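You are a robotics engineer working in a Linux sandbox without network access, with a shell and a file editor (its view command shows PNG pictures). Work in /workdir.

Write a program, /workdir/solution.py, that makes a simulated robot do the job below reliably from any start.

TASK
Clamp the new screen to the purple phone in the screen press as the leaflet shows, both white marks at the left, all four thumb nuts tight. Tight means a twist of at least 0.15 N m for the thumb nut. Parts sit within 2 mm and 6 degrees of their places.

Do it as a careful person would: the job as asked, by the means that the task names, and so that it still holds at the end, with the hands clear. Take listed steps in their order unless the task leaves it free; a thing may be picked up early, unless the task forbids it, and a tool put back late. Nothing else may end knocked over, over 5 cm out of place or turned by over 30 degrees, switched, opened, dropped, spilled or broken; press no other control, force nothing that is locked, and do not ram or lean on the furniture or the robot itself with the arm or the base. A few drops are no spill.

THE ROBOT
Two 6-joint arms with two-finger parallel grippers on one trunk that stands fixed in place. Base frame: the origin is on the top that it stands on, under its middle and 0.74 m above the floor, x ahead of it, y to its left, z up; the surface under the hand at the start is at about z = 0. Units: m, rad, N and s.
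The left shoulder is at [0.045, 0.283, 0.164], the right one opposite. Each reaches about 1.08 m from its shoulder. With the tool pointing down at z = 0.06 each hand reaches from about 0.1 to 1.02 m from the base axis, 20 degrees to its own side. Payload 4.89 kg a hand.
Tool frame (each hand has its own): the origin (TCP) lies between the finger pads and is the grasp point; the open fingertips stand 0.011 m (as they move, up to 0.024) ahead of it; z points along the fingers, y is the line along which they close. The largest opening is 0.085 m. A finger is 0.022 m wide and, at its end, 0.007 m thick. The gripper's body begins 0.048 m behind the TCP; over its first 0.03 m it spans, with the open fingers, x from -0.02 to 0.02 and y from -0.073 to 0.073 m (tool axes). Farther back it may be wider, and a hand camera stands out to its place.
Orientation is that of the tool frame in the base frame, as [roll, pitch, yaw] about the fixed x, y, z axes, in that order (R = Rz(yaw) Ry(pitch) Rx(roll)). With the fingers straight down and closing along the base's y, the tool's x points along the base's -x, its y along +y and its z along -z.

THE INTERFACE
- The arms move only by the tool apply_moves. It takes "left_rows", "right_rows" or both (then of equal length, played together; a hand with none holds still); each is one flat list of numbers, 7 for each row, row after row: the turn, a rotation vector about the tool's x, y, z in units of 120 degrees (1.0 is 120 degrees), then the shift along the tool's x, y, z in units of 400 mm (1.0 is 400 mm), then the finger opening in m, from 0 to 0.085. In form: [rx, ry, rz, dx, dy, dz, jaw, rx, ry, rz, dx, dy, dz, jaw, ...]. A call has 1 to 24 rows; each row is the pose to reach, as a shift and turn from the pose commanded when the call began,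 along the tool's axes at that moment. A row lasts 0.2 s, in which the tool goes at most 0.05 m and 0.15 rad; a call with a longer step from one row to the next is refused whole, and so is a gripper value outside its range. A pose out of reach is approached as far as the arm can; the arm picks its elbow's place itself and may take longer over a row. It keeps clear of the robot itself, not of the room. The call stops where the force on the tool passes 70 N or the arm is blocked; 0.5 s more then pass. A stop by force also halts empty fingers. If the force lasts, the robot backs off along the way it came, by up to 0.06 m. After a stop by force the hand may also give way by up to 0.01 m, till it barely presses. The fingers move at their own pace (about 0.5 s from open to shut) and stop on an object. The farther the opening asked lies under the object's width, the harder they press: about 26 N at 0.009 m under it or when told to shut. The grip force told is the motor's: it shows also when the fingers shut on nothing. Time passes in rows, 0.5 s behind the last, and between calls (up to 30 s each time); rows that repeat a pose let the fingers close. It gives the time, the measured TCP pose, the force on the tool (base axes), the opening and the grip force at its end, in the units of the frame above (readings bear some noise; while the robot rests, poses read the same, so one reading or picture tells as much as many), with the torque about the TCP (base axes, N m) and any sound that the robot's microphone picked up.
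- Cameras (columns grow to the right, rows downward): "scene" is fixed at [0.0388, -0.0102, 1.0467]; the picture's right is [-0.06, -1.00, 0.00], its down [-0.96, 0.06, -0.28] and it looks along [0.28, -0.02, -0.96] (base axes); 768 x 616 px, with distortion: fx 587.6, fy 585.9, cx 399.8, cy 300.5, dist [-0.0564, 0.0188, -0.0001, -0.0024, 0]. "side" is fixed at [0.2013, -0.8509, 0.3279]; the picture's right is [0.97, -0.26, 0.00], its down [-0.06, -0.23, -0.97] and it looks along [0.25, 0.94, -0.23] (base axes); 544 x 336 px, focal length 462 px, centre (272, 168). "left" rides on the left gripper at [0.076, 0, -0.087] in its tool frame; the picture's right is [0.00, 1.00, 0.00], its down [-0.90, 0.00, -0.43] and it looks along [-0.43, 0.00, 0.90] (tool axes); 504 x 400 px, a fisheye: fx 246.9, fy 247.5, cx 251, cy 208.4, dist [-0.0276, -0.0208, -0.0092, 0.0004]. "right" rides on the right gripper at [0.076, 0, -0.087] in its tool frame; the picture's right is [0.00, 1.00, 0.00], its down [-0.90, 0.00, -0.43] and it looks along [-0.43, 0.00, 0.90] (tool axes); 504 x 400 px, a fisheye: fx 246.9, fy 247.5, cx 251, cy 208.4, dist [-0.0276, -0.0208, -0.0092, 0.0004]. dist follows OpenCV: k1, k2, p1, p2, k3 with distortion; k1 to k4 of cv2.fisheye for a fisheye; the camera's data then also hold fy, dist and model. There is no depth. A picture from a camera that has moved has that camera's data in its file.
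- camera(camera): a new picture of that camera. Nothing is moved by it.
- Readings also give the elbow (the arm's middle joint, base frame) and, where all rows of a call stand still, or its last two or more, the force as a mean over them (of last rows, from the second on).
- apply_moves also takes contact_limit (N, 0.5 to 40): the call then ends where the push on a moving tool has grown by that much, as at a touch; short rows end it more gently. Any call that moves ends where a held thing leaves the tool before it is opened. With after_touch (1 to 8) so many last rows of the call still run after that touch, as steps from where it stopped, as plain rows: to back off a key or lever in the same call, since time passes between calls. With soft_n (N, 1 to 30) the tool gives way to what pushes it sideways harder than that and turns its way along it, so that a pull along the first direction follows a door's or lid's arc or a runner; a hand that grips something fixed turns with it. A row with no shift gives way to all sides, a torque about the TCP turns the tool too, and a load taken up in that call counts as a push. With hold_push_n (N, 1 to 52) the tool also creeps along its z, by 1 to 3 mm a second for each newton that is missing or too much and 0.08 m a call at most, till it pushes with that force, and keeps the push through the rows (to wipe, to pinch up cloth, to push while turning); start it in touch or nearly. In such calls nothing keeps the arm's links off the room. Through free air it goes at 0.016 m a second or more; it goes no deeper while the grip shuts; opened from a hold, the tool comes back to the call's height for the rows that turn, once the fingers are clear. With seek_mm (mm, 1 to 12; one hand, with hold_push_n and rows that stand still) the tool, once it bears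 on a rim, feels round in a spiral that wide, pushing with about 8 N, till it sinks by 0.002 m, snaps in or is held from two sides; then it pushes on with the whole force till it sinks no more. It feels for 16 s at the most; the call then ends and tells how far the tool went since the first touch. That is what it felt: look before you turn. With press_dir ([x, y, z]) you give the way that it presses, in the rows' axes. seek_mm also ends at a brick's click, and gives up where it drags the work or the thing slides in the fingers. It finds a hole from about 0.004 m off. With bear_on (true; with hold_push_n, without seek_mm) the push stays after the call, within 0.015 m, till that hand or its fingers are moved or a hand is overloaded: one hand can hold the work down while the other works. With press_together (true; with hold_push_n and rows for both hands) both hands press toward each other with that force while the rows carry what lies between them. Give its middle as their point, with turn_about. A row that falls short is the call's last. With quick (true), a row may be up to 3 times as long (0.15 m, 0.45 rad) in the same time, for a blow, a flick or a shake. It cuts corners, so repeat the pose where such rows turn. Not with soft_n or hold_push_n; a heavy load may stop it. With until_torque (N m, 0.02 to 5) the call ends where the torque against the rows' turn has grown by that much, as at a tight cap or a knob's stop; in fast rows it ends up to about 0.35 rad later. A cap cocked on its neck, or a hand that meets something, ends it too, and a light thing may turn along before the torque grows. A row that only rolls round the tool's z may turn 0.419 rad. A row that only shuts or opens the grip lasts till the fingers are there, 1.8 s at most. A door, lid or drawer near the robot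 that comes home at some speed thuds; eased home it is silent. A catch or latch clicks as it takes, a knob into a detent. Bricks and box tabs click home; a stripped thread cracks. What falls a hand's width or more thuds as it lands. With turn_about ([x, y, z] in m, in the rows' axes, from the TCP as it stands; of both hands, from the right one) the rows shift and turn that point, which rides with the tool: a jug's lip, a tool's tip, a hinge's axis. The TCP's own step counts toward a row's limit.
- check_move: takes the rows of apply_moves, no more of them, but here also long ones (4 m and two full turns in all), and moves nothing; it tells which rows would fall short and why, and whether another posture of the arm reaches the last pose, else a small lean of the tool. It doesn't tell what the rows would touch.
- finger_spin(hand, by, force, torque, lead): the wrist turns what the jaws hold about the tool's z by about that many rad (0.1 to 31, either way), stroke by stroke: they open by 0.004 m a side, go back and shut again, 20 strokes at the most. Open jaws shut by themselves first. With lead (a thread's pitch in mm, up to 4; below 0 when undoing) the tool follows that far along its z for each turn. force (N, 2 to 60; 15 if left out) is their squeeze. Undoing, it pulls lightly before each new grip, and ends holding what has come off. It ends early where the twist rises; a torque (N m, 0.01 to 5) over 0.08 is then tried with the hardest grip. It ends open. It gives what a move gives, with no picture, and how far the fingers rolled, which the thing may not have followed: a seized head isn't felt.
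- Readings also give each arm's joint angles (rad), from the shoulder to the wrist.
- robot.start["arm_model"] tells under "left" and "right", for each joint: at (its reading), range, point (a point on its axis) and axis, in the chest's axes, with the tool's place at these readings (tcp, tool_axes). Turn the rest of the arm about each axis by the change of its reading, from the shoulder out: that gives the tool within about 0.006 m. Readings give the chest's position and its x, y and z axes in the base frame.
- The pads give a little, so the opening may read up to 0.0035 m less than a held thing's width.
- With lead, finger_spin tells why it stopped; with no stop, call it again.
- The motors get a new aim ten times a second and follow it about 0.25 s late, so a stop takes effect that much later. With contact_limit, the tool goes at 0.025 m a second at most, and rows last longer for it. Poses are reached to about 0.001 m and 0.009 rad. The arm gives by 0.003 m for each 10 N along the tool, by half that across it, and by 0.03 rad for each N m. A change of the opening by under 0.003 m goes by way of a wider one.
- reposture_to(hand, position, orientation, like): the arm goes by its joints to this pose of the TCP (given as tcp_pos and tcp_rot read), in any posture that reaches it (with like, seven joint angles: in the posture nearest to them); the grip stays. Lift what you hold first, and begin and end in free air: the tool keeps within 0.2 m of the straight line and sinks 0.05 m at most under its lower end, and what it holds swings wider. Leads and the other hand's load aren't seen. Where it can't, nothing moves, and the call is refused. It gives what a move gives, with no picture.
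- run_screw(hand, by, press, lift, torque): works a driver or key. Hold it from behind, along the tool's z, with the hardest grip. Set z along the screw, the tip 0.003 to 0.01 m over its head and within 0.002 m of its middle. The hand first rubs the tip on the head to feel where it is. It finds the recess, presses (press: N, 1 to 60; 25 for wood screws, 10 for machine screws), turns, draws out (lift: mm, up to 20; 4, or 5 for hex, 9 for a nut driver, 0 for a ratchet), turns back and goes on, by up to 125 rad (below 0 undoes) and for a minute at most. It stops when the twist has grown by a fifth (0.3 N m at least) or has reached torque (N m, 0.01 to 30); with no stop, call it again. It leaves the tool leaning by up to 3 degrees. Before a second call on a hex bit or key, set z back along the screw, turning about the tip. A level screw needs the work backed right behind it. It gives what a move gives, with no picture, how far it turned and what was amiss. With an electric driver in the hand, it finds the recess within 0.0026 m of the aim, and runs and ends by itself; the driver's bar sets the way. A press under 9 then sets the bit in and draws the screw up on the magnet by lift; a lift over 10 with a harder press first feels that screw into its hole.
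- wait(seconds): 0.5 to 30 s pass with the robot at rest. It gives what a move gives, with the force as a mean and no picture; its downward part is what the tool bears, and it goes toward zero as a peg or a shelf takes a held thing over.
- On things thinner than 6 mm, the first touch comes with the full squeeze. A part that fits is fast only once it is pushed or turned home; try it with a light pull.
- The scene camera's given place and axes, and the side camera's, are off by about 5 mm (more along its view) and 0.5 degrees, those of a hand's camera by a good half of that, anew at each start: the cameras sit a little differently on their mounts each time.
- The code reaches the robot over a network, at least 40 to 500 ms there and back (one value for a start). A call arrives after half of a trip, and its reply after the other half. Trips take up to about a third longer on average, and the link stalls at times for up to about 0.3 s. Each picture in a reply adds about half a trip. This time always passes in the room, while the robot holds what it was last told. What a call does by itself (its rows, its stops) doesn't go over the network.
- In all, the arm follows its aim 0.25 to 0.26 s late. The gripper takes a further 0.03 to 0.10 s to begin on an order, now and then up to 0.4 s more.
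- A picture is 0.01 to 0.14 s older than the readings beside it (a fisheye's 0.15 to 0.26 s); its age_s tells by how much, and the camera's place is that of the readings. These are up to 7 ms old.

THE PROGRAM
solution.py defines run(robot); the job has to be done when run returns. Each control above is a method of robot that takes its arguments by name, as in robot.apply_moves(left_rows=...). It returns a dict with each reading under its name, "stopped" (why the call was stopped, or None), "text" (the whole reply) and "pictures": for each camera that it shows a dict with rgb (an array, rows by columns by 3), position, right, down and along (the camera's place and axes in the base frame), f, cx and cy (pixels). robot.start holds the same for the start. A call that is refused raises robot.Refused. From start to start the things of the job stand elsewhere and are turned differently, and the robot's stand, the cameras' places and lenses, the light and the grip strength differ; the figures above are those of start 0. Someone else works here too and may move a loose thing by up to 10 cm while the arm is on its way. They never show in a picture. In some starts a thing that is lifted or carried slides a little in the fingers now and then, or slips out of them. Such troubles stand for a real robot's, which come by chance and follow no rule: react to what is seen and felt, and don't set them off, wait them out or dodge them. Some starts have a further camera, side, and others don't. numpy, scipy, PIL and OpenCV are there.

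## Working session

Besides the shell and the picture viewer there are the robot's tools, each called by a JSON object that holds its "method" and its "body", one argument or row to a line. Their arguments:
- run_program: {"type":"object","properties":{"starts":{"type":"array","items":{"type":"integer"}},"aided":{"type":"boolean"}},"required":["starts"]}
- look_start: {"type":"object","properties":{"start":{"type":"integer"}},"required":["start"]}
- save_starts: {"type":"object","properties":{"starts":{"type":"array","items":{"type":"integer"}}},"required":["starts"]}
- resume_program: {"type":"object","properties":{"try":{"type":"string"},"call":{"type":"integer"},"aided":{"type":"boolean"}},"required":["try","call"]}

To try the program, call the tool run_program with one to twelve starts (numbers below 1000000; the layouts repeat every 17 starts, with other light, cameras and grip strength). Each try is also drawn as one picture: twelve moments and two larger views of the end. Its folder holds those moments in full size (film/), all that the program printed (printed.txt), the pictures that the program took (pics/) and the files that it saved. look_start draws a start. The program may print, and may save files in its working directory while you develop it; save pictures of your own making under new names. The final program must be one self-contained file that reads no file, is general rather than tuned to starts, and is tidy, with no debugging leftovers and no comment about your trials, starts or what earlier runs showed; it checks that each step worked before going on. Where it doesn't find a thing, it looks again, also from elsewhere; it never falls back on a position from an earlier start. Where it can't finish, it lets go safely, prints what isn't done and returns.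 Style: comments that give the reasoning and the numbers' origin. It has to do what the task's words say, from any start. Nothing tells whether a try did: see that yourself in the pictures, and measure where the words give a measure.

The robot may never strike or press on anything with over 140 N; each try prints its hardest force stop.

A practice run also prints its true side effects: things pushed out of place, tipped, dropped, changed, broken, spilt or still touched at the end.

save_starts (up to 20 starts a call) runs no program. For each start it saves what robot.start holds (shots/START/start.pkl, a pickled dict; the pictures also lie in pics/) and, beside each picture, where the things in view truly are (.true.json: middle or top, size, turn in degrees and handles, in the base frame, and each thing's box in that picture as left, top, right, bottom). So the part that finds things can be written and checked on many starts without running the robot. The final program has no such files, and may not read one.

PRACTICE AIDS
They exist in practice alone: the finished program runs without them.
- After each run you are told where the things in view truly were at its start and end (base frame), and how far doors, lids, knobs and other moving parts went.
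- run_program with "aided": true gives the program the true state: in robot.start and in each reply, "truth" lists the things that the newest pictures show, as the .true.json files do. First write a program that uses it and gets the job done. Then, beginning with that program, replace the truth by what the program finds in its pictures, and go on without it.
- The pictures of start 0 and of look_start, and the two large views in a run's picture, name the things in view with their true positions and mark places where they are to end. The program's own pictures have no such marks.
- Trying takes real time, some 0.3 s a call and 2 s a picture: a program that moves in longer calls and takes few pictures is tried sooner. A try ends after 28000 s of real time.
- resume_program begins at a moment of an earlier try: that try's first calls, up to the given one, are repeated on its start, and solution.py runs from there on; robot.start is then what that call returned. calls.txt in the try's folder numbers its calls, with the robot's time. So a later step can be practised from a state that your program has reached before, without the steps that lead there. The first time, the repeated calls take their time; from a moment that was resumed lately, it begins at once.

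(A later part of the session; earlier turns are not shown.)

```bash
cd /workdir; sed -n 275,292p src/20_vision.py; cat devlog.py cl.sh pm.py dev.py
```

```text
    paper = np.vstack([along + 0.014 * slope] + [rise + [0, s * (LEAFLET_HALF - 0.007), 0] for s in (1, -1)])
    bare = np.vstack([along - [0.010, 0, 0]] + [rise + [0, s * (LEAFLET_HALF + 0.007), 0] for s in (1, -1)])
    best = np.array([bench.p[0] + 0.2, bench.p[1], 0.0])
    for spans, counts in (((0.09, 0.15, 0.35), (19, 31, 15)), ((0.012, 0.016, 0.05), (9, 9, 9))):
        trials = best + corners(*[np.linspace(-s, s, n) for s, n in zip(spans, counts)])
        cos, sin = np.cos(trials[:, 2:]), np.sin(trials[:, 2:])
        total, count = 0, 0
        for view in views:
            pale, seen = [], True
            for points in (paper, bare):
                x, y, z = points.T
                tone, shown = view.sample(np.stack([trials[:, :1] + cos * x - sin * y,
                                                    trials[:, 1:2] + sin * x + cos * y, z + 0 * cos], -1))
                pale.append(np.clip(tone[..., 1] - tone[..., 0], -0.05, 0.15) + 0.3 * np.clip(tone[..., 2], -0.4, 0.3))
                seen = seen & shown
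            total = total + (np.clip(pale[0] - pale[1], -0.1, 0.2) * seen).sum(1)
            count = count + seen.sum(1)
        score = total / np.maximum(count, 0.7 * np.max(count) + 1)


# ---- development only ----
import pickle, time
np.set_printoptions(precision=4, suppress=True, linewidth=220)
LOG = open('log.txt', 'w')
def log(*a):
    print(*a, file=LOG, flush=True)
class Spy:
    """Logs every call; keeps the pictures with their readings."""
    def __init__(s, robot):
        s._r = robot; s.start = robot.start; s.Refused = robot.Refused; s.last = robot.start; s.n = 0; s.pics = []; s.truth = robot.start.get('truth')
    def __getattr__(s, name):
        f = getattr(s._r, name)
        def call(**k):
            s.n += 1
            try:
                o = f(**k)
            except s.Refused as e:
                log(f'#{s.n} {name} REFUSED {e}'); raise
            opts = {a: b for a, b in k.items() if not a.endswith('_rows')}
            if name == 'camera':
                s.pics.append((s.n, k['camera'], {a: b for a, b in s.last.items() if a not in ('pictures', 'truth')}, o['pictures'][k['camera']], o.get('truth')))
                s.truth = o.get('truth')
                log(f'#{s.n} camera {k["camera"]} pic {len(s.pics) - 1}')
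                return o
            if 'left_tcp_pos' not in o:
                log(f'#{s.n} {name} {o["text"][:200]}'); return o
            s.last = o
            h = k.get('hand') or ('left' if 'left_rows' in k else 'right' if 'right_rows' in k else s.__dict__.get('h', 'left')); s.h = h
            rows = k.get(h + '_rows', [])
            extra = {a: b for a, b in o.items() if not a.startswith(('left_', 'right_', 'chest')) and a not in ('t', 'text', 'pictures', 'truth', 'stopped')}
            log(f'#{s.n} t={o["t"]:.1f} {name[:5]} {h[0]} n={len(rows) // 7} {opts or ""} p={np.round(np.array(o[h + "_tcp_pos"]) * 1000, 1).tolist()} r={o[h + "_tcp_rot"]} F={o[h + "_wrist_force"]} T={o[h + "_wrist_torque"]} gap={o[h + "_finger_gap"]} {o[h + "_finger_force"]} {o["stopped"] or ""} {extra or ""}')
            if name in ('finger_spin',): log('   TEXT', ' | '.join(l for l in o['text'].split('\n') if not l.startswith(('left_', 'right_', 'chest', 't:'))))
            return o
        return call
    def save(s):
        pickle.dump(s.pics, open('pics.pkl', 'wb'))
#!/bin/bash
sed -e "s/{'contact_limit': /cl/; s/{'seconds': 0.5}//; s/apply //; s/{\"[a-z]* joints allow[^}]*}//; s/stopped in row \([0-9]*\).*as was asked;/STOP\1/; s/n=0 //" runs/$1*/log.txt
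# usage: pm.py run cols scale idx...   (montage of a run's pictures, cropped when 'c' is appended to the scale)
import sys, pickle, cv2, numpy as np
P=pickle.load(open(f'runs/{sys.argv[1]}/pics.pkl','rb')); cols=int(sys.argv[2]); crop=sys.argv[3].endswith('c'); sc=float(sys.argv[3].rstrip('c')); ims=[]
for i in sys.argv[4:]:
    im=np.ascontiguousarray(P[int(i)][3]['rgb'][:,:,::-1])
    if crop and im.shape[0]==400: im=im[150:370,130:374]
    elif im.shape[0]!=400: im=cv2.resize(im,(504,400),interpolation=cv2.INTER_AREA)
    im=cv2.resize(im,None,fx=sc,fy=sc,interpolation=cv2.INTER_CUBIC); cv2.putText(im,f'{i} #{P[int(i)][0]}',(3,14),0,0.5,(0,255,255),1); ims.append(im)
while len(ims)%cols: ims.append(ims[0]*0)
cv2.imwrite('tmp/a.png',np.vstack([np.hstack(ims[k:k+cols]) for k in range(0,len(ims),cols)]))
import numpy as np, cv2, json, pickle
from scipy.spatial.transform import Rotation as Rot
def load(path):
    d=json.load(open(path+'.json')); d['rgb']=cv2.imread(path+'.png')[:,:,::-1].copy(); return d
def proj(c,P):
    P=np.asarray(P,float); R=np.array([c['right'],c['down'],c['along']]); q=(P-np.array(c['position']))@R.T
    x,y,z=q[...,0],q[...,1],q[...,2]; d=list(c.get('dist',[0]*5))
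    if c.get('model')=='fisheye':
        r=np.hypot(x,y)+1e-12; t=np.arctan2(r,z); t2=t*t
        td=t*(1+t2*(d[0]+t2*(d[1]+t2*(d[2]+t2*d[3])))); td=np.where(t<1.25,td,9); u,v=x/r*td,y/r*td
    else:
        x,y=x/z,y/z; r2=x*x+y*y; k=1+r2*(d[0]+r2*(d[1]+r2*d[4]))
        u=x*k+2*d[2]*x*y+d[3]*(r2+2*x*x); v=y*k+d[2]*(r2+2*y*y)+2*d[3]*x*y
        u=np.where((z>0)&(r2<2),u,9)
    return np.stack([c['f']*u+c['cx'],c.get('fy',c['f'])*v+c['cy']],-1)
def ray(c,uv):
    K=np.array([[c['f'],0,c['cx']],[0,c.get('fy',c['f']),c['cy']],[0,0,1.]]); p=np.array(uv,float).reshape(-1,1,2)
    if c.get('model')=='fisheye': n=cv2.fisheye.undistortPoints(p,K,np.array(c['dist'],float))
    else: n=cv2.undistortPoints(p,K,np.array(c.get('dist',[0]*5),float))
    n=n.reshape(-1,2); d=np.c_[n,np.ones(len(n))]@np.array([c['right'],c['down'],c['along']])
    return d/np.linalg.norm(d,axis=1,keepdims=True)
def onz(c,uv,z):
    d=ray(c,uv); o=np.array(c['position']); return o+d*((z-o[2])/d[:,2])[:,None]
def tri(obs):
    A=np.zeros((3,3)); b=np.zeros(3)
    for c,uv,off in obs:
        d=ray(c,uv)[0]; M=np.eye(3)-np.outer(d,d); A+=M; b+=M@(np.array(c['position'])-np.r_[off,0])
    return np.linalg.solve(A,b)
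def top(c,x0,x1,y0,y1,res,z=0,grid=None,off=(0,0)):
    xs=np.arange(x1,x0,-res); ys=np.arange(y1,y0,-res); X,Y=np.meshgrid(xs,ys,indexing='ij')
    uv=proj(c,np.stack([X+off[0],Y+off[1],X*0+z],-1)).astype(np.float32)
    im=cv2.remap(np.ascontiguousarray(c['rgb'][:,:,::-1]),uv[...,0],uv[...,1],cv2.INTER_CUBIC)
    if grid:
        for g in np.arange(np.ceil(x0/grid),x1/grid):
            r=int(round((x1-g*grid)/res)); im[r:r+1,::4]=(0,255,255); cv2.putText(im,f'{g*grid:.2f}',(0,r),0,0.4,(0,255,255))
        for g in np.arange(np.ceil(y0/grid),y1/grid):
            r=int(round((y1-g*grid)/res)); im[::4,r:r+1]=(0,255,255); cv2.putText(im,f'{g*grid:.2f}',(r,12),0,0.4,(0,255,255))
    return im
# room offset of each layout (for measuring only)
OFF={0:(0,.05),1:(-.05,0),2:(0,-.05),3:(0,.05),4:(0,.35),5:(0,-.05),6:(0,.05),7:(-.05,.35),8:(0,.05),9:(0,.05),10:(-.05,0),11:(0,-.05),12:(-.05,.1),13:(-.05,.1),14:(0,.05),15:(0,.05),16:(0,.15)}
```

```bash
cd /workdir; cat ts.py; cat exp2.py; cat t2.py; cat solution.py | tail -70
```

```text
# survey test on saved starts
import pickle, sys, time, json, glob
exec(''.join(open('src/'+f).read() for f in ('00_head.py','05_parts.py','10_arm.py','20_vision.py','25_bench.py','30_motion.py')))
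from dev import OFF
np.set_printoptions(precision=0,suppress=True,linewidth=200)
NAMES={'screen press':'press','screenless phone':'phone','new screen':'screen','silicone pad':'pad','pressure plate':'plate','clamp bar':'bar','rubber buffer':'buffer','thumb nut':'nut','leaflet':'leaflet'}
def truths(L):
    T=[]
    for s in (L,L+17,L+34):
        for f in glob.glob(f'shots/{s}/pics/*.true.json'):
            for t in json.load(open(f))['things']:
                if t['name'] in NAMES and not any(k==NAMES[t['name']] and np.hypot(*(p.p[:2]-t['centre'][:2]))<0.015 for k,p in T):
                    T.append((NAMES[t['name']],Pose.flat(*t['centre'][:2],max(0,t['foot_top_z'][0]),np.radians(t['yaw']+(90 if 'bar' in t['name'] else 0)))))
    return T
class R: pass
def start_views(s):
    r=R(); r.start=pickle.load(open(f'shots/{s}/start.pkl','rb')); arms={h:Arm(r,h) for h in ('left','right')}
    V={}
    for n,pic in r.start['pictures'].items():
        a=arms.get(n); v=View(pic,a,a and a.tool)
        solids=[c+rr*BALL_SKIN for c,rr in zip(TRUNK[:,:3],TRUNK[:,3])]
        for b in arms.values():
            c,rr=b.link.balls(b.config,hand_balls(0.085))
            if b is a: c,rr=c[:,:26],rr[:26]; solids+=[b.tool.out(x) for x in finger_solids(0.085)]
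            solids+=[x+y*BALL_SKIN for x,y in zip(c[0],rr)]
        v.hidden=v.masked(solids)
        if v.balance(): V[n]=v
    return arms,V
if __name__=='__main__':
  for s in map(int,sys.argv[1:]):
    t0=time.time(); arms,V=start_views(s); o=np.array(OFF[s%17]); T=truths(s%17); out=f'{s} '
    for n,v in V.items():
        f=match(v,'mats',(0.15,0.5),(-0.45,0.45),0,least=0.3)
        out+=f'{n[:2]}:'+(f'{f[0][0]:.2f}{(f[0][1].p[:2]-o-[0.335,0])*1000}' if f else '-')+' '
    frame=Pose.flat(0.335+o[0],o[1]); lf=find_leaflet([v for n,v in V.items() if n!='side'],frame)
    out+='leaflet '+(f'{(lf.p[:2]-o)*1000} {np.degrees(lf.yaw):.0f}' if lf else 'NONE')+' '+str([(p.p[:2]-o)*1000-[107,0] for k,p in T if k=='leaflet'])
    print(out,f'{time.time()-t0:.1f}s',flush=True)


def truth(robot, name, near=None):
    c = [t for t in robot.start['truth'] if name in t['name']]
    if near is not None: c.sort(key=lambda t: np.hypot(t['centre'][0] - near[0], t['centre'][1] - near[1]))
    t = c[0]
    return Pose.flat(t['centre'][0], t['centre'][1], t['foot_top_z'][0], np.radians(t['yaw'] + (90 if 'bar' in name else 0)))
def goto(arm, goal):
    while True:
        a, b = arm.config, arm.link.config(goal)
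        n = int(max(np.abs(b - a)[[0, 3, 4, 5]].sum() / 0.13, (abs(b[0] - a[0]) * 0.9 + np.linalg.norm((b - a)[1:3])) / 0.04)) + 1
        arm.play([arm.link.pose(a + (b - a) * k / n) for k in range(1, min(n, 20) + 1)])
        if n <= 20: return
def best_heading(arm, p, hs):
    return min(hs, key=lambda h: abs(arm.link.config(Pose(p, tool_axes(h)))[5]))
def calib(arm, press):
    views = []
    h0 = best_heading(arm, press.p + UP * 0.12, press.yaw + np.arange(4) * np.pi / 2)
    for dh, z in ((-np.pi / 2, 0.12), (0, 0.105), (np.pi / 2, 0.12)):
        goto(arm, Pose(press.p + UP * z, tool_axes(h0 + dh))); views.append(arm.photo())
    p, share = calibrate(arm, views, press, 'press' if arm.side == 'left' else 'filled press')
    log('CALIB', p.p, np.degrees(p.yaw), share, arm.mount.p)
    return p

def run(robot):
    robot = Spy(robot)
    L, R = Arm(robot, 'left'), Arm(robot, 'right')
    for a in (L, R): a.slide(a.tool.moved([-0.15, 0, 0.02]))
    L.slide(L.tool.moved([0, 0.1, 0.1]))
    press = truth(robot, 'screen press')
    by = wrap(-np.pi / 2 - press.yaw)
    a = R
    opts = [press @ Pose([0, sy * 0.046, 0.025 + 0.0135], tool_axes(h)) for sy in (1, -1) for h in (np.pi / 2, -np.pi / 2)]
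    def swing(g, s, dz=0): return (press @ Pose.flat(0, 0, dz, by * s) @ press.inverse()) @ g
    g = min(opts, key=lambda g: max(abs(a.link.config(swing(g, s))[5]) for s in np.linspace(0, 1, 20)))
    goto(a, g.moved(UP * 0.1)); a.settle(g.moved(UP * 0.045), 0.001); a.slide(g, contact_limit=5); a.rest()
    a.set_jaws(0); a.rest(); a.slide(a.tool.moved(UP * 0.008), 0.002); a.rest(); a.slide(a.tool.moved(UP * 0.022), 0.002); a.photo(); robot.camera(camera='scene')
    a.play([swing(g, s, 0.03) for s in np.linspace(0, 0.5, 17)[1:]]); a.play([swing(g, s, 0.03) for s in np.linspace(0.5, 1, 17)[1:]]); a.photo()
    a.slide(swing(g, 1), 0.003); a.rest(); a.set_jaws(OPEN); a.slide(a.tool.moved(UP * 0.1)); a.photo()
    robot.save()
from tv import *
np.set_printoptions(precision=2,suppress=True,linewidth=200)
P=pickle.load(open('runs/009_start0/pics.pkl','rb'))
def V(i):
    n,h,o,c,t=P[i]; arm=A(); arm.mount=M[h]; tool=Pose(o[h+'_tcp_pos'],Rotation.from_euler('xyz',o[h+'_tcp_rot']).as_matrix()); v=View(c,arm,tool)
    v.hidden=v.masked([tool.out(s) for s in finger_solids(o[h+'_finger_gap'])]); v.balance(); return v
M={'left':M0,'right':M0}
for h,idx,k in (('left',(0,1,2),'press'),('right',(13,14,15),'filled press')):
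    vs=[V(i) for i in idx]; a=vs[0].arm
    for v in vs: v.arm=a
    calibrate(a,vs,Pose.flat(.357,.058,0,np.radians(-98)),k); M[h]=a.mount
ims=[]
for i,k,dz in ((31,'buffer',None),(32,'buffer',.027),(33,'buffer',.027),(36,'nut',None),(37,'nut',.0264),(38,'nut',.0264),(39,'nut',.0264),(35,'buffer',None)):
    v=V(i)
    g=Pose.flat(*(v.tool.p+v.tool.R[:,2]*dz),v.tool.yaw) if dz else {31:Pose.flat(.4968,.398),36:Pose.flat(.4369,-.3138),35:Pose.flat(.398,.016,.014)}[i]
    p,sh,d=measure(v,k,g,(0.003,0.003,1e-4,1e-4,1e-4,1e-4)); print(i,k,v.tool.into(p.p)*1000,sh,d*1000)
    c=np.int32(v.project(p.p+UP*0.007)*5); ims.append(draw(v,k,p,5)[c[1]-190:c[1]+190,c[0]-190:c[0]+190])
cv2.imwrite('tmp/a.png',np.vstack([np.hstack(ims[:4]),np.hstack(ims[4:])]))
class Spy:
    """Logs every call; keeps the pictures with their readings."""
    def __init__(s, robot):
        s._r = robot; s.start = robot.start; s.Refused = robot.Refused; s.last = robot.start; s.n = 0; s.pics = []; s.truth = robot.start.get('truth')
    def __getattr__(s, name):
        f = getattr(s._r, name)
        def call(**k):
            s.n += 1
            try:
                o = f(**k)
            except s.Refused as e:
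                log(f'#{s.n} {name} REFUSED {e}'); raise
            opts = {a: b for a, b in k.items() if not a.endswith('_rows')}
            if name == 'camera':
                s.pics.append((s.n, k['camera'], {a: b for a, b in s.last.items() if a not in ('pictures', 'truth')}, o['pictures'][k['camera']], o.get('truth')))
                s.truth = o.get('truth')
                log(f'#{s.n} camera {k["camera"]} pic {len(s.pics) - 1}')
                return o
            if 'left_tcp_pos' not in o:
                log(f'#{s.n} {name} {o["text"][:200]}'); return o
            s.last = o
            h = k.get('hand') or ('left' if 'left_rows' in k else 'right' if 'right_rows' in k else s.__dict__.get('h', 'left')); s.h = h
            rows = k.get(h + '_rows', [])
            extra = {a: b for a, b in o.items() if not a.startswith(('left_', 'right_', 'chest')) and a not in ('t', 'text', 'pictures', 'truth', 'stopped')}
            log(f'#{s.n} t={o["t"]:.1f} {name[:5]} {h[0]} n={len(rows) // 7} {opts or ""} p={np.round(np.array(o[h + "_tcp_pos"]) * 1000, 1).tolist()} r={o[h + "_tcp_rot"]} F={o[h + "_wrist_force"]} T={o[h + "_wrist_torque"]} gap={o[h + "_finger_gap"]} {o[h + "_finger_force"]} {o["stopped"] or ""} {extra or ""}')
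            if name in ('finger_spin',): log('   TEXT', ' | '.join(l for l in o['text'].split('\n') if not l.startswith(('left_', 'right_', 'chest', 't:'))))
            return o
        return call
    def save(s):
        pickle.dump(s.pics, open('pics.pkl', 'wb'))


def truth(robot, name, near=None):
    c = [t for t in robot.start['truth'] if name in t['name']]
    if near is not None: c.sort(key=lambda t: np.hypot(t['centre'][0] - near[0], t['centre'][1] - near[1]))
    t = c[0]
    return Pose.flat(t['centre'][0], t['centre'][1], t['foot_top_z'][0], np.radians(t['yaw'] + (90 if 'bar' in name else 0)))
def goto(arm, goal):
    while True:
        a, b = arm.config, arm.link.config(goal)
        n = int(max(np.abs(b - a)[[0, 3, 4, 5]].sum() / 0.13, (abs(b[0] - a[0]) * 0.9 + np.linalg.norm((b - a)[1:3])) / 0.04)) + 1
        arm.play([arm.link.pose(a + (b - a) * k / n) for k in range(1, min(n, 20) + 1)])
        if n <= 20: return
def best_heading(arm, p, hs):
    return min(hs, key=lambda h: abs(arm.link.config(Pose(p, tool_axes(h)))[5]))
def calib(arm, press):
    views = []
    h0 = best_heading(arm, press.p + UP * 0.12, press.yaw + np.arange(4) * np.pi / 2)
    for dh, z in ((-np.pi / 2, 0.12), (0, 0.105), (np.pi / 2, 0.12)):
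        goto(arm, Pose(press.p + UP * z, tool_axes(h0 + dh))); views.append(arm.photo())
    p, share = calibrate(arm, views, press, 'press' if arm.side == 'left' else 'filled press')
    log('CALIB', p.p, np.degrees(p.yaw), share, arm.mount.p)
    return p

def run(robot):
    robot = Spy(robot)
    L, R = Arm(robot, 'left'), Arm(robot, 'right')
    for a in (L, R): a.slide(a.tool.moved([-0.15, 0, 0.02]))
    L.slide(L.tool.moved([0, 0.1, 0.1]))
    press = truth(robot, 'screen press')
    by = wrap(-np.pi / 2 - press.yaw)
    a = R
    opts = [press @ Pose([0, sy * 0.046, 0.025 + 0.0135], tool_axes(h)) for sy in (1, -1) for h in (np.pi / 2, -np.pi / 2)]
    def swing(g, s, dz=0): return (press @ Pose.flat(0, 0, dz, by * s) @ press.inverse()) @ g
    g = min(opts, key=lambda g: max(abs(a.link.config(swing(g, s))[5]) for s in np.linspace(0, 1, 20)))
    goto(a, g.moved(UP * 0.1)); a.settle(g.moved(UP * 0.045), 0.001); a.slide(g, contact_limit=5); a.rest()
    a.set_jaws(0); a.rest(); a.slide(a.tool.moved(UP * 0.008), 0.002); a.rest(); a.slide(a.tool.moved(UP * 0.022), 0.002); a.photo(); robot.camera(camera='scene')
    a.play([swing(g, s, 0.03) for s in np.linspace(0, 0.5, 17)[1:]]); a.play([swing(g, s, 0.03) for s in np.linspace(0.5, 1, 17)[1:]]); a.photo()
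    a.slide(swing(g, 1), 0.003); a.rest(); a.set_jaws(OPEN); a.slide(a.tool.moved(UP * 0.1)); a.photo()
    robot.save()
```

View /workdir/start0/pics/000_scene.png

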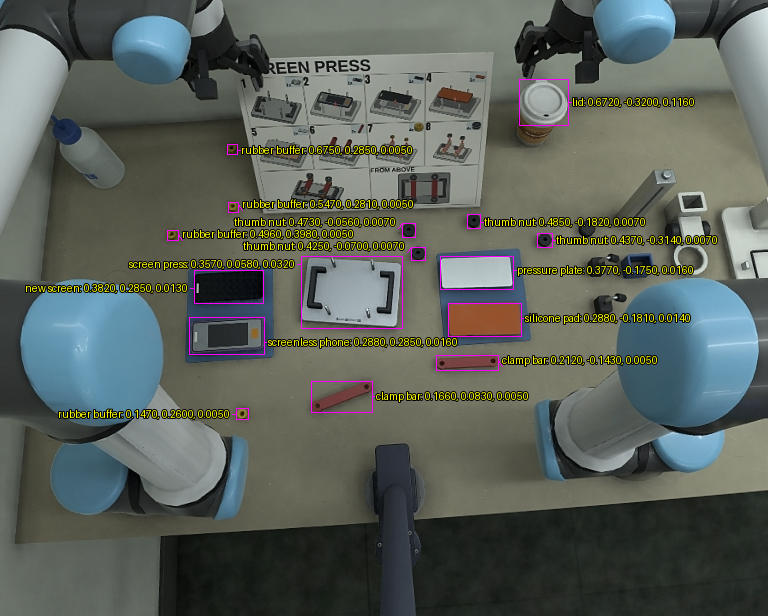

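```bash
cd /workdir; sed -n 20,200p exp1.py; ./cl.sh 009 | cut -c1-200 | sed -n '20,62p'
```

```text
        goto(arm, Pose(press.p + UP * z, tool_axes(h0 + dh))); views.append(arm.photo())
    p, share = calibrate(arm, views, press, 'press' if arm.side == 'left' else 'filled press')
    log('CALIB', p.p, np.degrees(p.yaw), share, arm.mount.p)
    return p
def transfer(arm, kind, guess, goal, press):
    log('=====', kind)
    L, W, H = SIZE[kind]
    hs = guess.yaw + (np.arange(8) * np.pi / 4 if kind in RINGS else np.array([0, np.pi]))
    h = best_heading(arm, guess.p + UP * 0.1, hs)
    tips = {'screen': -0.002, 'phone': 0.001, 'pad': 0.0, 'plate': 0.001}.get(kind, 0.002)
    zt = tips + tip_reach(W)
    arm.opening = min(OPEN, W + 0.02)
    goto(arm, Pose(guess.p * [1, 1, 0] + UP * 0.13, tool_axes(h)))
    arm.settle(Pose(guess.p + UP * (zt + 0.03), tool_axes(h)), 0.001)
    v = arm.photo(); part, share, _ = measure(v, kind, guess)
    log('PART', part.p, np.degrees(part.yaw), share)
    h += wrap(part.yaw - guess.yaw)
    grip = Pose(part.p + UP * zt, tool_axes(h))
    arm.settle(grip.moved(UP * 0.015)); arm.slide(grip.moved(UP * 0.003), contact_limit=5); arm.settle(grip)
    arm.set_jaws(0.0); arm.rest()
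    held = arm.tool.inverse() @ part
    v = arm.photo(); p2, share, _ = measure(v, kind, part, (0.003, 0.003, 0.001, 0.02, 0.02, 0.05)); log('GRIPPED', (p2.p - part.p) * 1000, turn_of(p2.R @ part.R.T) * 1000, share)
    arm.slide(Pose(np.r_[arm.tool.p[:2], 0.13], arm.tool.R))
    if kind in RINGS:
        hh = best_heading(arm, goal.p + UP * 0.1, press.yaw + np.arange(4) * np.pi / 2)
        goal = Pose.flat(*goal.p, hh - h + part.yaw)
    elif kind in ('bar', 'pad', 'plate'):
        goal = min((goal, goal @ Pose.flat(0, 0, 0, np.pi)), key=lambda g: abs(arm.link.config(g @ held.inverse())[5]))
    tool = goal @ held.inverse()
    goto(arm, Pose(np.r_[tool.p[:2], 0.13], tool.R))
    clear = 0.040 if kind in SLABS else 0.068
    arm.settle(tool.moved(UP * (clear - goal.p[2])))
    v = arm.photo(); p2, share, d = measure(v, kind, arm.tool @ held, (0.003, 0.003, 0.001, 0.02, 0.02, 0.05)); h2 = arm.tool.inverse() @ p2
    log('HELD', (h2.p - held.p) * 1000, turn_of(h2.R @ held.R.T) * 1000, share, d * 1000)
    pr, share, _ = measure(v, 'filled press', press); log('PRESS', (pr.p - press.p) * 1000, np.degrees(pr.yaw - press.yaw), share)
    for k in range(20):
        z = arm.tool.p[2] - 0.006
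        stop = arm.slide(Pose(np.r_[tool.p[:2], z], tool.R), 0.002, contact_limit=4)
        if stop: break
    arm.rest(); log('FOOT', (arm.tool @ held).p * 1000 - goal.p * 1000, 'z', (arm.tool @ held).p[2])
    arm.photo()
    if kind == 'nut':
        for k in range(4):
            o = arm.read(arm.robot.finger_spin(hand=arm.side, by=15, force=15, torque=0.2, lead=1.0)); arm.opening = arm.gap
            arm.photo()
            if 'twist' in o['text'] and 'rose' in o['text']: break
    arm.set_jaws(min(OPEN, W + 0.012))
    arm.slide(Pose(np.r_[arm.tool.p[:2], 0.13], arm.tool.R))
    arm.photo(); log('TRUTH', [(t['name'], t['centre'], t['yaw'], t['tilt'], t['foot_top_z']) for t in arm.robot.truth if np.hypot(*(t['centre'][:2] - goal.p[:2])) < 0.01 or 'press' == t['name'][-5:]])
def run(robot):
    robot = Spy(robot)
    try:
        L, R = Arm(robot, 'left'), Arm(robot, 'right')
        homeL, homeR = Pose([0.40, 0.40, 0.25], tool_axes(np.pi)), Pose([0.40, -0.25, 0.3], tool_axes(np.pi))
        for a in (L, R): a.slide(a.tool.moved([-0.22, 0, 0.02]))
        press = calib(L, truth(robot, 'screen press'))
        seat = lambda k, x=0, y=0, yaw=0: press @ Pose.flat(x, y, SEAT[k], yaw)
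        transfer(L, 'phone', truth(robot, 'phone'), seat('phone'), press)
        transfer(L, 'screen', truth(robot, 'new screen'), seat('screen'), press)
        goto(L, homeL)
        press = calib(R, press)
        transfer(R, 'pad', truth(robot, 'pad'), seat('pad'), press)
        transfer(R, 'plate', truth(robot, 'plate'), seat('plate'), press)
        transfer(R, 'bar', truth(robot, 'bar', (0.2, -0.14)), seat('bar', 0.036, 0, np.pi / 2), press)
        goto(R, homeR)
        transfer(L, 'buffer', truth(robot, 'buffer', (0.496, 0.398)), seat('buffer', 0.036, 0.046), press)
        goto(L, homeL)
        transfer(R, 'nut', truth(robot, 'nut', (0.437, -0.314)), seat('nut', 0.036, 0.046), press)
    finally:
        robot.save()
PART [0.288  0.2849 0.012 ] -90.29224315552958 1.0
#18 t=31.4 l n=1  p=[288.4, 286.3, 46.9] r=[3.142, 0.004, 1.566] F=[-0.1, -0.3, -0.6] T=[-0.02, 0.02, -0.02] gap=0.0802 0.0  
#19 t=32.1 l n=1  p=[288.4, 285.1, 46.3] r=[3.14, 0.004, 1.566] F=[0.4, 0.2, 0.5] T=[0.0, -0.03, 0.01] gap=0.0802 0.1  
#20 t=32.9 l n=1  p=[288.3, 284.5, 46.6] r=[3.14, -0.005, 1.567] F=[0.4, 0.0, -0.2] T=[0.01, -0.01, -0.03] gap=0.0802 0.1  
#21 t=33.6 l n=1  p=[287.0, 285.4, 47.0] r=[-3.136, 0.002, 1.565] F=[-0.8, -0.1, 0.1] T=[0.01, -0.02, 0.05] gap=0.0802 0.0  
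#22 t=34.4 l n=1  p=[287.9, 284.9, 47.6] r=[-3.136, 0.0, 1.565] F=[-0.3, 0.5, -0.9] T=[-0.01, -0.01, 0.02] gap=0.0802 0.1  
#23 t=35.1 l n=1  p=[288.7, 284.7, 47.5] r=[3.136, 0.002, 1.566] F=[1.0, -0.3, 0.6] T=[0.0, -0.01, 0.02] gap=0.0802 0.1  
#24 t=36.4 l n=1 cl5} p=[288.4, 283.6, 34.5] r=[-3.137, 0.0, 1.566] F=[0.3, 0.4, 0.3] T=[-0.02, 0.02, 0.0] gap=0.0802 0.0  
#25 t=37.1 l n=1  p=[287.5, 285.4, 31.3] r=[3.138, 0.002, 1.566] F=[-0.3, 0.6, -0.6] T=[0.0, -0.01, -0.01] gap=0.0802 0.0  
#26 t=37.9 l n=1  p=[287.6, 285.1, 32.2] r=[3.138, 0.0, 1.566] F=[-0.3, 0.1, 0.3] T=[-0.01, 0.02, 0.03] gap=0.0802 0.0  
#27 t=38.6 l n=1  p=[287.8, 284.2, 32.2] r=[-3.136, 0.0, 1.566] F=[0.0, 0.0, 0.3] T=[0.01, 0.03, 0.01] gap=0.0802 0.1  
#28 t=39.4 l n=1  p=[287.8, 285.3, 31.0] r=[-3.136, 0.0, 1.566] F=[0.1, 0.6, -0.4] T=[0.0, 0.0, -0.04] gap=0.0802 0.0  
#29 t=40.2 l n=1  p=[288.8, 285.0, 32.2] r=[3.137, -0.009, 1.565] F=[0.6, -0.3, 0.6] T=[-0.01, -0.04, 0.01] gap=0.0802 0.1  
#30 t=40.9 l n=1  p=[288.7, 284.9, 32.1] r=[3.138, 0.002, 1.566] F=[0.0, 0.0, -0.6] T=[0.0, -0.02, -0.02] gap=0.0802 0.1  
#31 t=42.1 l n=2  p=[288.6, 284.9, 32.0] r=[3.14, 0.002, 1.566] F=[0.4, -0.1, 0.5] T=[-0.04, 0.03, 0.02] gap=0.0601 26.0  
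#32 t=43.1 wait l  p=[288.5, 284.9, 32.0] r=[3.14, 0.002, 1.566] F=[0.8, -0.3, 0.2] T=[0.0, 0.05, 0.0] gap=0.0601 26.1  
#33 t=44.2 wait l  p=[288.5, 284.9, 32.0] r=[3.14, 0.002, 1.566] F=[-0.6, -0.2, -0.6] T=[0.0, -0.01, 0.02] gap=0.0601 25.4  
#34 camera left pic 4
GRIPPED [ 0.7406 -0.0952  0.5537] [ 9.2554 -3.5068 -0.8515] 1.0
#35 t=45.9 l n=5  p=[288.2, 285.7, 130.6] r=[3.14, 0.002, 1.566] F=[0.4, -0.4, -1.3] T=[0.03, 0.01, 0.03] gap=0.0601 25.7  
#36 t=50.3 l n=19  p=[358.4, 56.7, 129.4] r=[3.138, 0.006, 1.431] F=[0.6, 0.9, -1.2] T=[-0.02, 0.01, 0.01] gap=0.0601 26.1  
#37 t=51.6 l n=4  p=[357.8, 60.5, 60.1] r=[3.142, -0.002, 1.426] F=[0.6, 0.4, -1.0] T=[0.0, 0.03, -0.01] gap=0.0601 25.5  
#38 t=52.4 l n=1  p=[356.4, 56.6, 59.9] r=[3.142, -0.002, 1.426] F=[0.0, -0.5, -0.7] T=[-0.03, -0.03, -0.01] gap=0.0601 25.6  
#39 t=53.1 l n=1  p=[357.3, 57.8, 60.5] r=[3.141, 0.007, 1.435] F=[0.3, 1.0, -1.4] T=[0.01, 0.04, 0.04] gap=0.0601 25.5  
#40 t=53.9 l n=1  p=[357.1, 56.8, 60.2] r=[3.141, -0.002, 1.426] F=[0.7, -0.4, -1.7] T=[0.01, 0.0, 0.0] gap=0.0601 25.4  
#41 t=54.6 l n=1  p=[357.2, 56.9, 60.3] r=[3.141, -0.002, 1.426] F=[-0.8, -0.1, -0.9] T=[0.0, 0.01, 0.02] gap=0.0601 25.7  
#42 t=55.4 l n=1  p=[358.5, 57.7, 60.6] r=[3.142, 0.007, 1.434] F=[0.7, -0.5, -1.1] T=[-0.03, -0.02, 0.03] gap=0.0601 25.9  
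#43 t=56.5 wait l  p=[358.4, 57.7, 60.1] r=[3.142, 0.007, 1.434] F=[-0.3, -0.4, -0.8] T=[0.0, 0.03, -0.03] gap=0.0601 26.0  
#44 camera left pic 5
HELD [-0.0294  0.7549 -0.6063] [-4.2768  9.4658  0.8744] 1.0 [ 0.2534  0.1272  0.3927 12.7397  6.5005  3.2227]
PRESS [ 0.1539 -0.6451 -0.0001] 0.01735865442697187 0.8050847457627118
#45 t=58.0 l n=4 cl4} p=[357.3, 57.6, 54.5] r=[3.133, 0.005, 1.426] F=[-0.2, -0.9, -1.7] T=[0.0, -0.01, 0.04] gap=0.0601 25.4  
#46 t=59.4 l n=4 cl4} p=[356.6, 57.4, 48.1] r=[-3.139, 0.0, 1.426] F=[0.2, -0.7, -0.6] T=[-0.05, 0.05, 0.01] gap=0.0601 26.0  
#47 t=60.7 l n=4 cl4} p=[357.4, 57.5, 41.4] r=[-3.14, -0.004, 1.435] F=[-0.5, 1.0, -0.4] T=[-0.02, 0.01, 0.01] gap=0.0601 25.6  
#48 t=62.0 l n=4 cl4} p=[357.1, 57.4, 39.8] r=[3.133, 0.005, 1.435] F=[-0.5, 1.5, -0.7] T=[0.02, -0.01, 0.01] gap=0.0601 25.7 STOP4 the commanded pose now lies on the row's line, as far along as the t
#49 t=63.1 wait l  p=[357.3, 57.3, 39.5] r=[3.133, 0.004, 1.429] F=[0.2, 3.3, -0.6] T=[0.0, -0.03, 0.12] gap=0.0601 25.6  
FOOT [-0.0149 -0.35    5.497 ] z 0.01949698078097627
#50 t=64.1 wait l  p=[357.2, 57.3, 39.5] r=[3.133, 0.004, 1.429] F=[0.9, 3.5, -0.2] T=[0.0, -0.03, 0.1] gap=0.0601 25.7  
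#51 camera left pic 6
#52 t=65.4 l n=2  p=[357.2, 57.2, 39.5] r=[3.133, 0.004, 1.429] F=[-0.7, 0.5, 0.7] T=[-0.02, -0.06, 0.01] gap=0.0727 0.0  
#53 t=67.0 l n=5  p=[356.1, 58.3, 131.1] r=[3.133, 0.005, 1.429] F=[0.0, 0.2, 0.2] T=[0.05, 0.01, 0.0] gap=0.0727 0.0  
#54 t=68.0 wait l  p=[356.1, 58.3, 130.8] r=[3.133, 0.004, 1.429] F=[-0.5, -0.2, -0.1] T=[0.03, -0.02, -0.02] gap=0.0727 0.1  
#55 camera left pic 7
```

```bash
cd /workdir; ./cl.sh 009 | tail -32 | cut -c1-420; ls runs runs/009_start0; cat tp.py
```

```text
GRIPPED [1.1392 0.268  0.034 ] [ 2.2607 -0.4209  0.    ] 0.574468085106383
#287 t=325.8 r n=6  p=[436.8, -312.8, 130.8] r=[3.136, 0.002, 2.81] F=[-0.5, -0.1, 0.2] T=[-0.02, -0.01, 0.02] gap=0.0249 25.5  
#288 t=330.4 r n=20  p=[406.5, 0.1, 128.0] r=[3.138, 0.0, -1.801] F=[0.0, -0.9, 0.3] T=[-0.01, -0.01, 0.03] gap=0.0249 25.9  
#289 t=331.2 r n=1  p=[397.5, 16.5, 131.0] r=[3.136, 0.004, -1.714] F=[0.6, -0.1, 0.3] T=[0.0, -0.01, 0.0] gap=0.0249 25.8  
#290 t=332.1 r n=2  p=[395.6, 16.1, 94.9] r=[3.136, 0.004, -1.716] F=[-0.3, -0.1, -0.8] T=[0.01, 0.03, 0.04] gap=0.0249 26.1  
#291 t=332.9 r n=1  p=[396.9, 15.8, 94.7] r=[3.135, 0.003, -1.716] F=[0.3, -0.5, 0.4] T=[0.01, 0.01, -0.02] gap=0.0249 26.3  
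#292 t=333.9 wait r  p=[396.9, 15.8, 94.7] r=[3.136, 0.004, -1.716] F=[0.0, 0.2, -0.6] T=[0.0, -0.01, 0.03] gap=0.0249 25.8  
#293 camera right pic 38
HELD [-1.0206  0.9606  0.0184] [ 1.1603 -0.396  -0.0045] 0.4583333333333333 [ 0.7857  0.3153  0.8777 19.0488 17.4859  0.01  ]
PRESS [0.2116 0.1651 0.0001] -0.05180008678240375 0.8953488372093024
#294 t=335.6 r n=4 cl4} p=[397.4, 14.3, 89.5] r=[3.137, -0.005, -1.724] F=[0.4, -0.3, -0.4] T=[0.04, 0.01, -0.02] gap=0.0249 26.0 STOP4 the commanded pose now lies on the row's line, as far along as the tool got 
#295 t=336.6 wait r  p=[397.4, 14.4, 89.5] r=[3.137, -0.005, -1.724] F=[-0.1, 0.1, 0.1] T=[0.0, 0.0, 0.02] gap=0.0249 26.5  
FOOT [ 0.3929 -1.8569  7.1054] z 0.06310534229564177
#296 t=337.7 wait r  p=[397.4, 14.4, 89.5] r=[3.137, -0.005, -1.724] F=[0.3, -0.8, -0.3] T=[-0.03, 0.02, -0.04] gap=0.0249 26.6  
#297 camera right pic 39
#298 t=386.0 finge r {'hand': 'right', 'by': 15, 'force': 15, 'torque': 0.2, 'lead': 1.0} p=[397.8, 14.1, 86.9] r=[-3.136, -0.004, 2.126] F=[0.5, -0.4, -0.3] T=[0.02, -0.04, -0.01] gap=0.0374 0.2  {'fingers rolled': 14.992, 'strokes': 6}
   TEXT fingers rolled: 14.992 | strokes: 6
#299 t=387.1 wait r  p=[397.7, 14.1, 86.9] r=[-3.136, -0.004, 2.126] F=[-0.7, 0.2, -0.2] T=[-0.01, -0.01, 0.01] gap=0.0374 0.1  
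#300 camera right pic 40
#301 t=444.6 finge r {'hand': 'right', 'by': 15, 'force': 15, 'torque': 0.2, 'lead': 1.0} p=[397.1, 13.5, 83.9] r=[3.133, -0.016, 2.829] F=[0.7, 0.2, 0.1] T=[0.01, -0.03, -0.01] gap=0.0374 0.0  {'fingers rolled': 14.992, 'strokes': 6}
   TEXT fingers rolled: 14.992 | strokes: 6
#302 t=445.7 wait r  p=[397.1, 13.5, 83.9] r=[3.133, -0.016, 2.829] F=[-0.6, 0.2, -0.7] T=[0.03, 0.01, -0.05] gap=0.0374 0.2  
#303 camera right pic 41
#304 t=508.0 finge r {'hand': 'right', 'by': 15, 'force': 15, 'torque': 0.2, 'lead': 1.0} p=[396.8, 13.3, 81.8] r=[3.126, -0.009, -2.245] F=[-0.2, 0.3, -0.9] T=[-0.02, 0.01, -0.02] gap=0.0369 0.1 the twist at the wrist rose to the torque asked for {'fingers rolled': 11.24, 'strokes': 8}
   TEXT fingers rolled: 11.24 | strokes: 8 | stopped: the twist at the wrist rose to the torque asked for
#305 t=509.1 wait r  p=[396.8, 13.3, 81.7] r=[3.126, -0.009, -2.245] F=[0.3, -0.2, 0.3] T=[0.01, 0.01, 0.0] gap=0.0369 0.0  
#306 camera right pic 42
#307 t=510.2 r n=2  p=[396.8, 13.3, 81.8] r=[3.126, -0.009, -2.245] F=[-0.6, 0.0, 0.6] T=[0.0, -0.05, 0.0] gap=0.0369 0.1  
#308 t=511.3 r n=3  p=[398.9, 11.8, 129.2] r=[3.126, -0.009, -2.245] F=[0.4, -0.6, 0.5] T=[-0.01, 0.0, 0.0] gap=0.0369 0.1  
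#309 t=512.4 wait r  p=[399.0, 11.9, 128.9] r=[3.126, -0.009, -2.245] F=[-0.6, -0.7, -0.2] T=[0.01, 0.02, 0.01] gap=0.0369 0.1  
#310 camera right pic 43
TRUTH [('screen press', [0.357, 0.056, 0.032], -99.0, 0, [0.0, 0.064]), ('rubber buffer', [0.397, 0.013, 0.019], -144.0, 0, [0.014, 0.024]), ('thumb nut', [0.397, 0.013, 0.061], 74.0, 0, [0.054, 0.068])]
runs:
002_start6
003_start0
004_start0
005_start0
008_start16
009_start0
010_start23
010_start6
010_start8
011_start6

runs/009_start0:
calls.txt
film
film.png
log.txt
pics
pics.pkl
printed.txt
solution.py
# planner test with true places and a kinematic stand-in for the robot
from ts import *
exec(open('src/35_grips.py').read())
np.set_printoptions(precision=2,suppress=True,linewidth=200)
LEAF={0:(.519,-.038),1:(.532,.042),2:(.553,-.04),3:(.545,0),4:(.55,-.003),5:(.503,.027),6:(.545,-.009),7:(.532,.057),8:(.546,0),9:(.55,0),10:(.554,.021),11:(.512,.059),12:(.541,0),13:(.535,.013),14:(.532,.03),15:(.543,0),16:(.5,.069)}
def fake(arm,poses,**k): arm.tool=poses[-1]; arm.rows+=len(poses); arm.calls+=1
Arm.play=fake
for L in map(int,sys.argv[1:]):
    r=R(); r.start=pickle.load(open(f'shots/{L}/start.pkl','rb')); arms=[Arm(r,h) for h in ('left','right')]; o=OFF[L]
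    for a in arms: a.rows=a.calls=0
    b=Bench(Pose.flat(0.335+o[0],o[1]),Pose.flat(LEAF[L][0]+o[0],LEAF[L][1]+o[1])); T=truths(L)
    b.press=[p for k,p in T if k=='press'][0]
    if abs(wrap(b.press.yaw+np.pi/2))>0.7: b.press=Pose.flat(*b.press.p,-np.pi/2)
    b.loose=[Part(k,p) for k,p in T if k not in('press','leaflet')]
    pl=Planner(b,arms); ch=Chooser(b,pl); out=f'L{L}: '; t0=time.time()
    for kind in SLABS+('bar',)+RINGS:
        local=[Pose.flat(0,0,SEAT[kind])] if kind in SLABS else [Pose.flat(x,0,SEAT[kind],np.pi/2) for x in (-.036,.036)] if kind=='bar' else [Pose.flat(x,y,SEAT[kind]) for x,y in STUDS]
        queue=[p for p in b.loose if p.kind==kind][:COUNT[kind]]
        while queue:
            part=queue.pop(0); seats=[b.press@s for s in local]
            try:
                c,arm,hold,direct=ch.picking(part,seats,arms)
                if arm is None: out+=f'\n  !!{kind}{part.pose.p} NO GRIP\n'; continue
                g=part.pose@hold; lean=np.arccos(min(1,-g.R[2,2]))
                out+=f"{kind[:2]}:{arm.side[0]}{c:.1f}"+(f'/{lean:.2f}' if lean>0.01 else '')+(f'@{hold.p[0]:.3f}' if kind=='bar' and abs(hold.p[0])>.02 else '')+('' if direct else '>')+' '
                arm.opening=opening_for(kind); pl.travel(arm,way_out(g)[-1],way_out(g)); arm.load=Part(kind,hold.inverse()); arm.gap=SIZE[kind][1]; b.loose.remove(part)
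                seat=ch.placing(arm,arm.load,seats)[1] if direct else ch.resting_place(arm,seats)
                if seat is None: out+='\n  !!NO SPOT\n'; arm.load=None; continue
                w=way_up(seat@hold,UP); pl.travel(arm,w[-1],w); arm.load=None
                if direct: k=int(np.argmin([s.apart(seat) for s in seats])); b.fitted.append(Part(kind,local.pop(k)))
                else: p=Part(kind,seat); b.loose.append(p); queue.insert(0,p); out+=f'{seat.p[:2]}'
            except Trouble as e: out+=f'\n  !!{e}\n'; arm.load=None
    print(out,f'| rows {sum(a.rows for a in arms)} calls {sum(a.calls for a in arms)} {time.time()-t0:.0f}s',flush=True)
```

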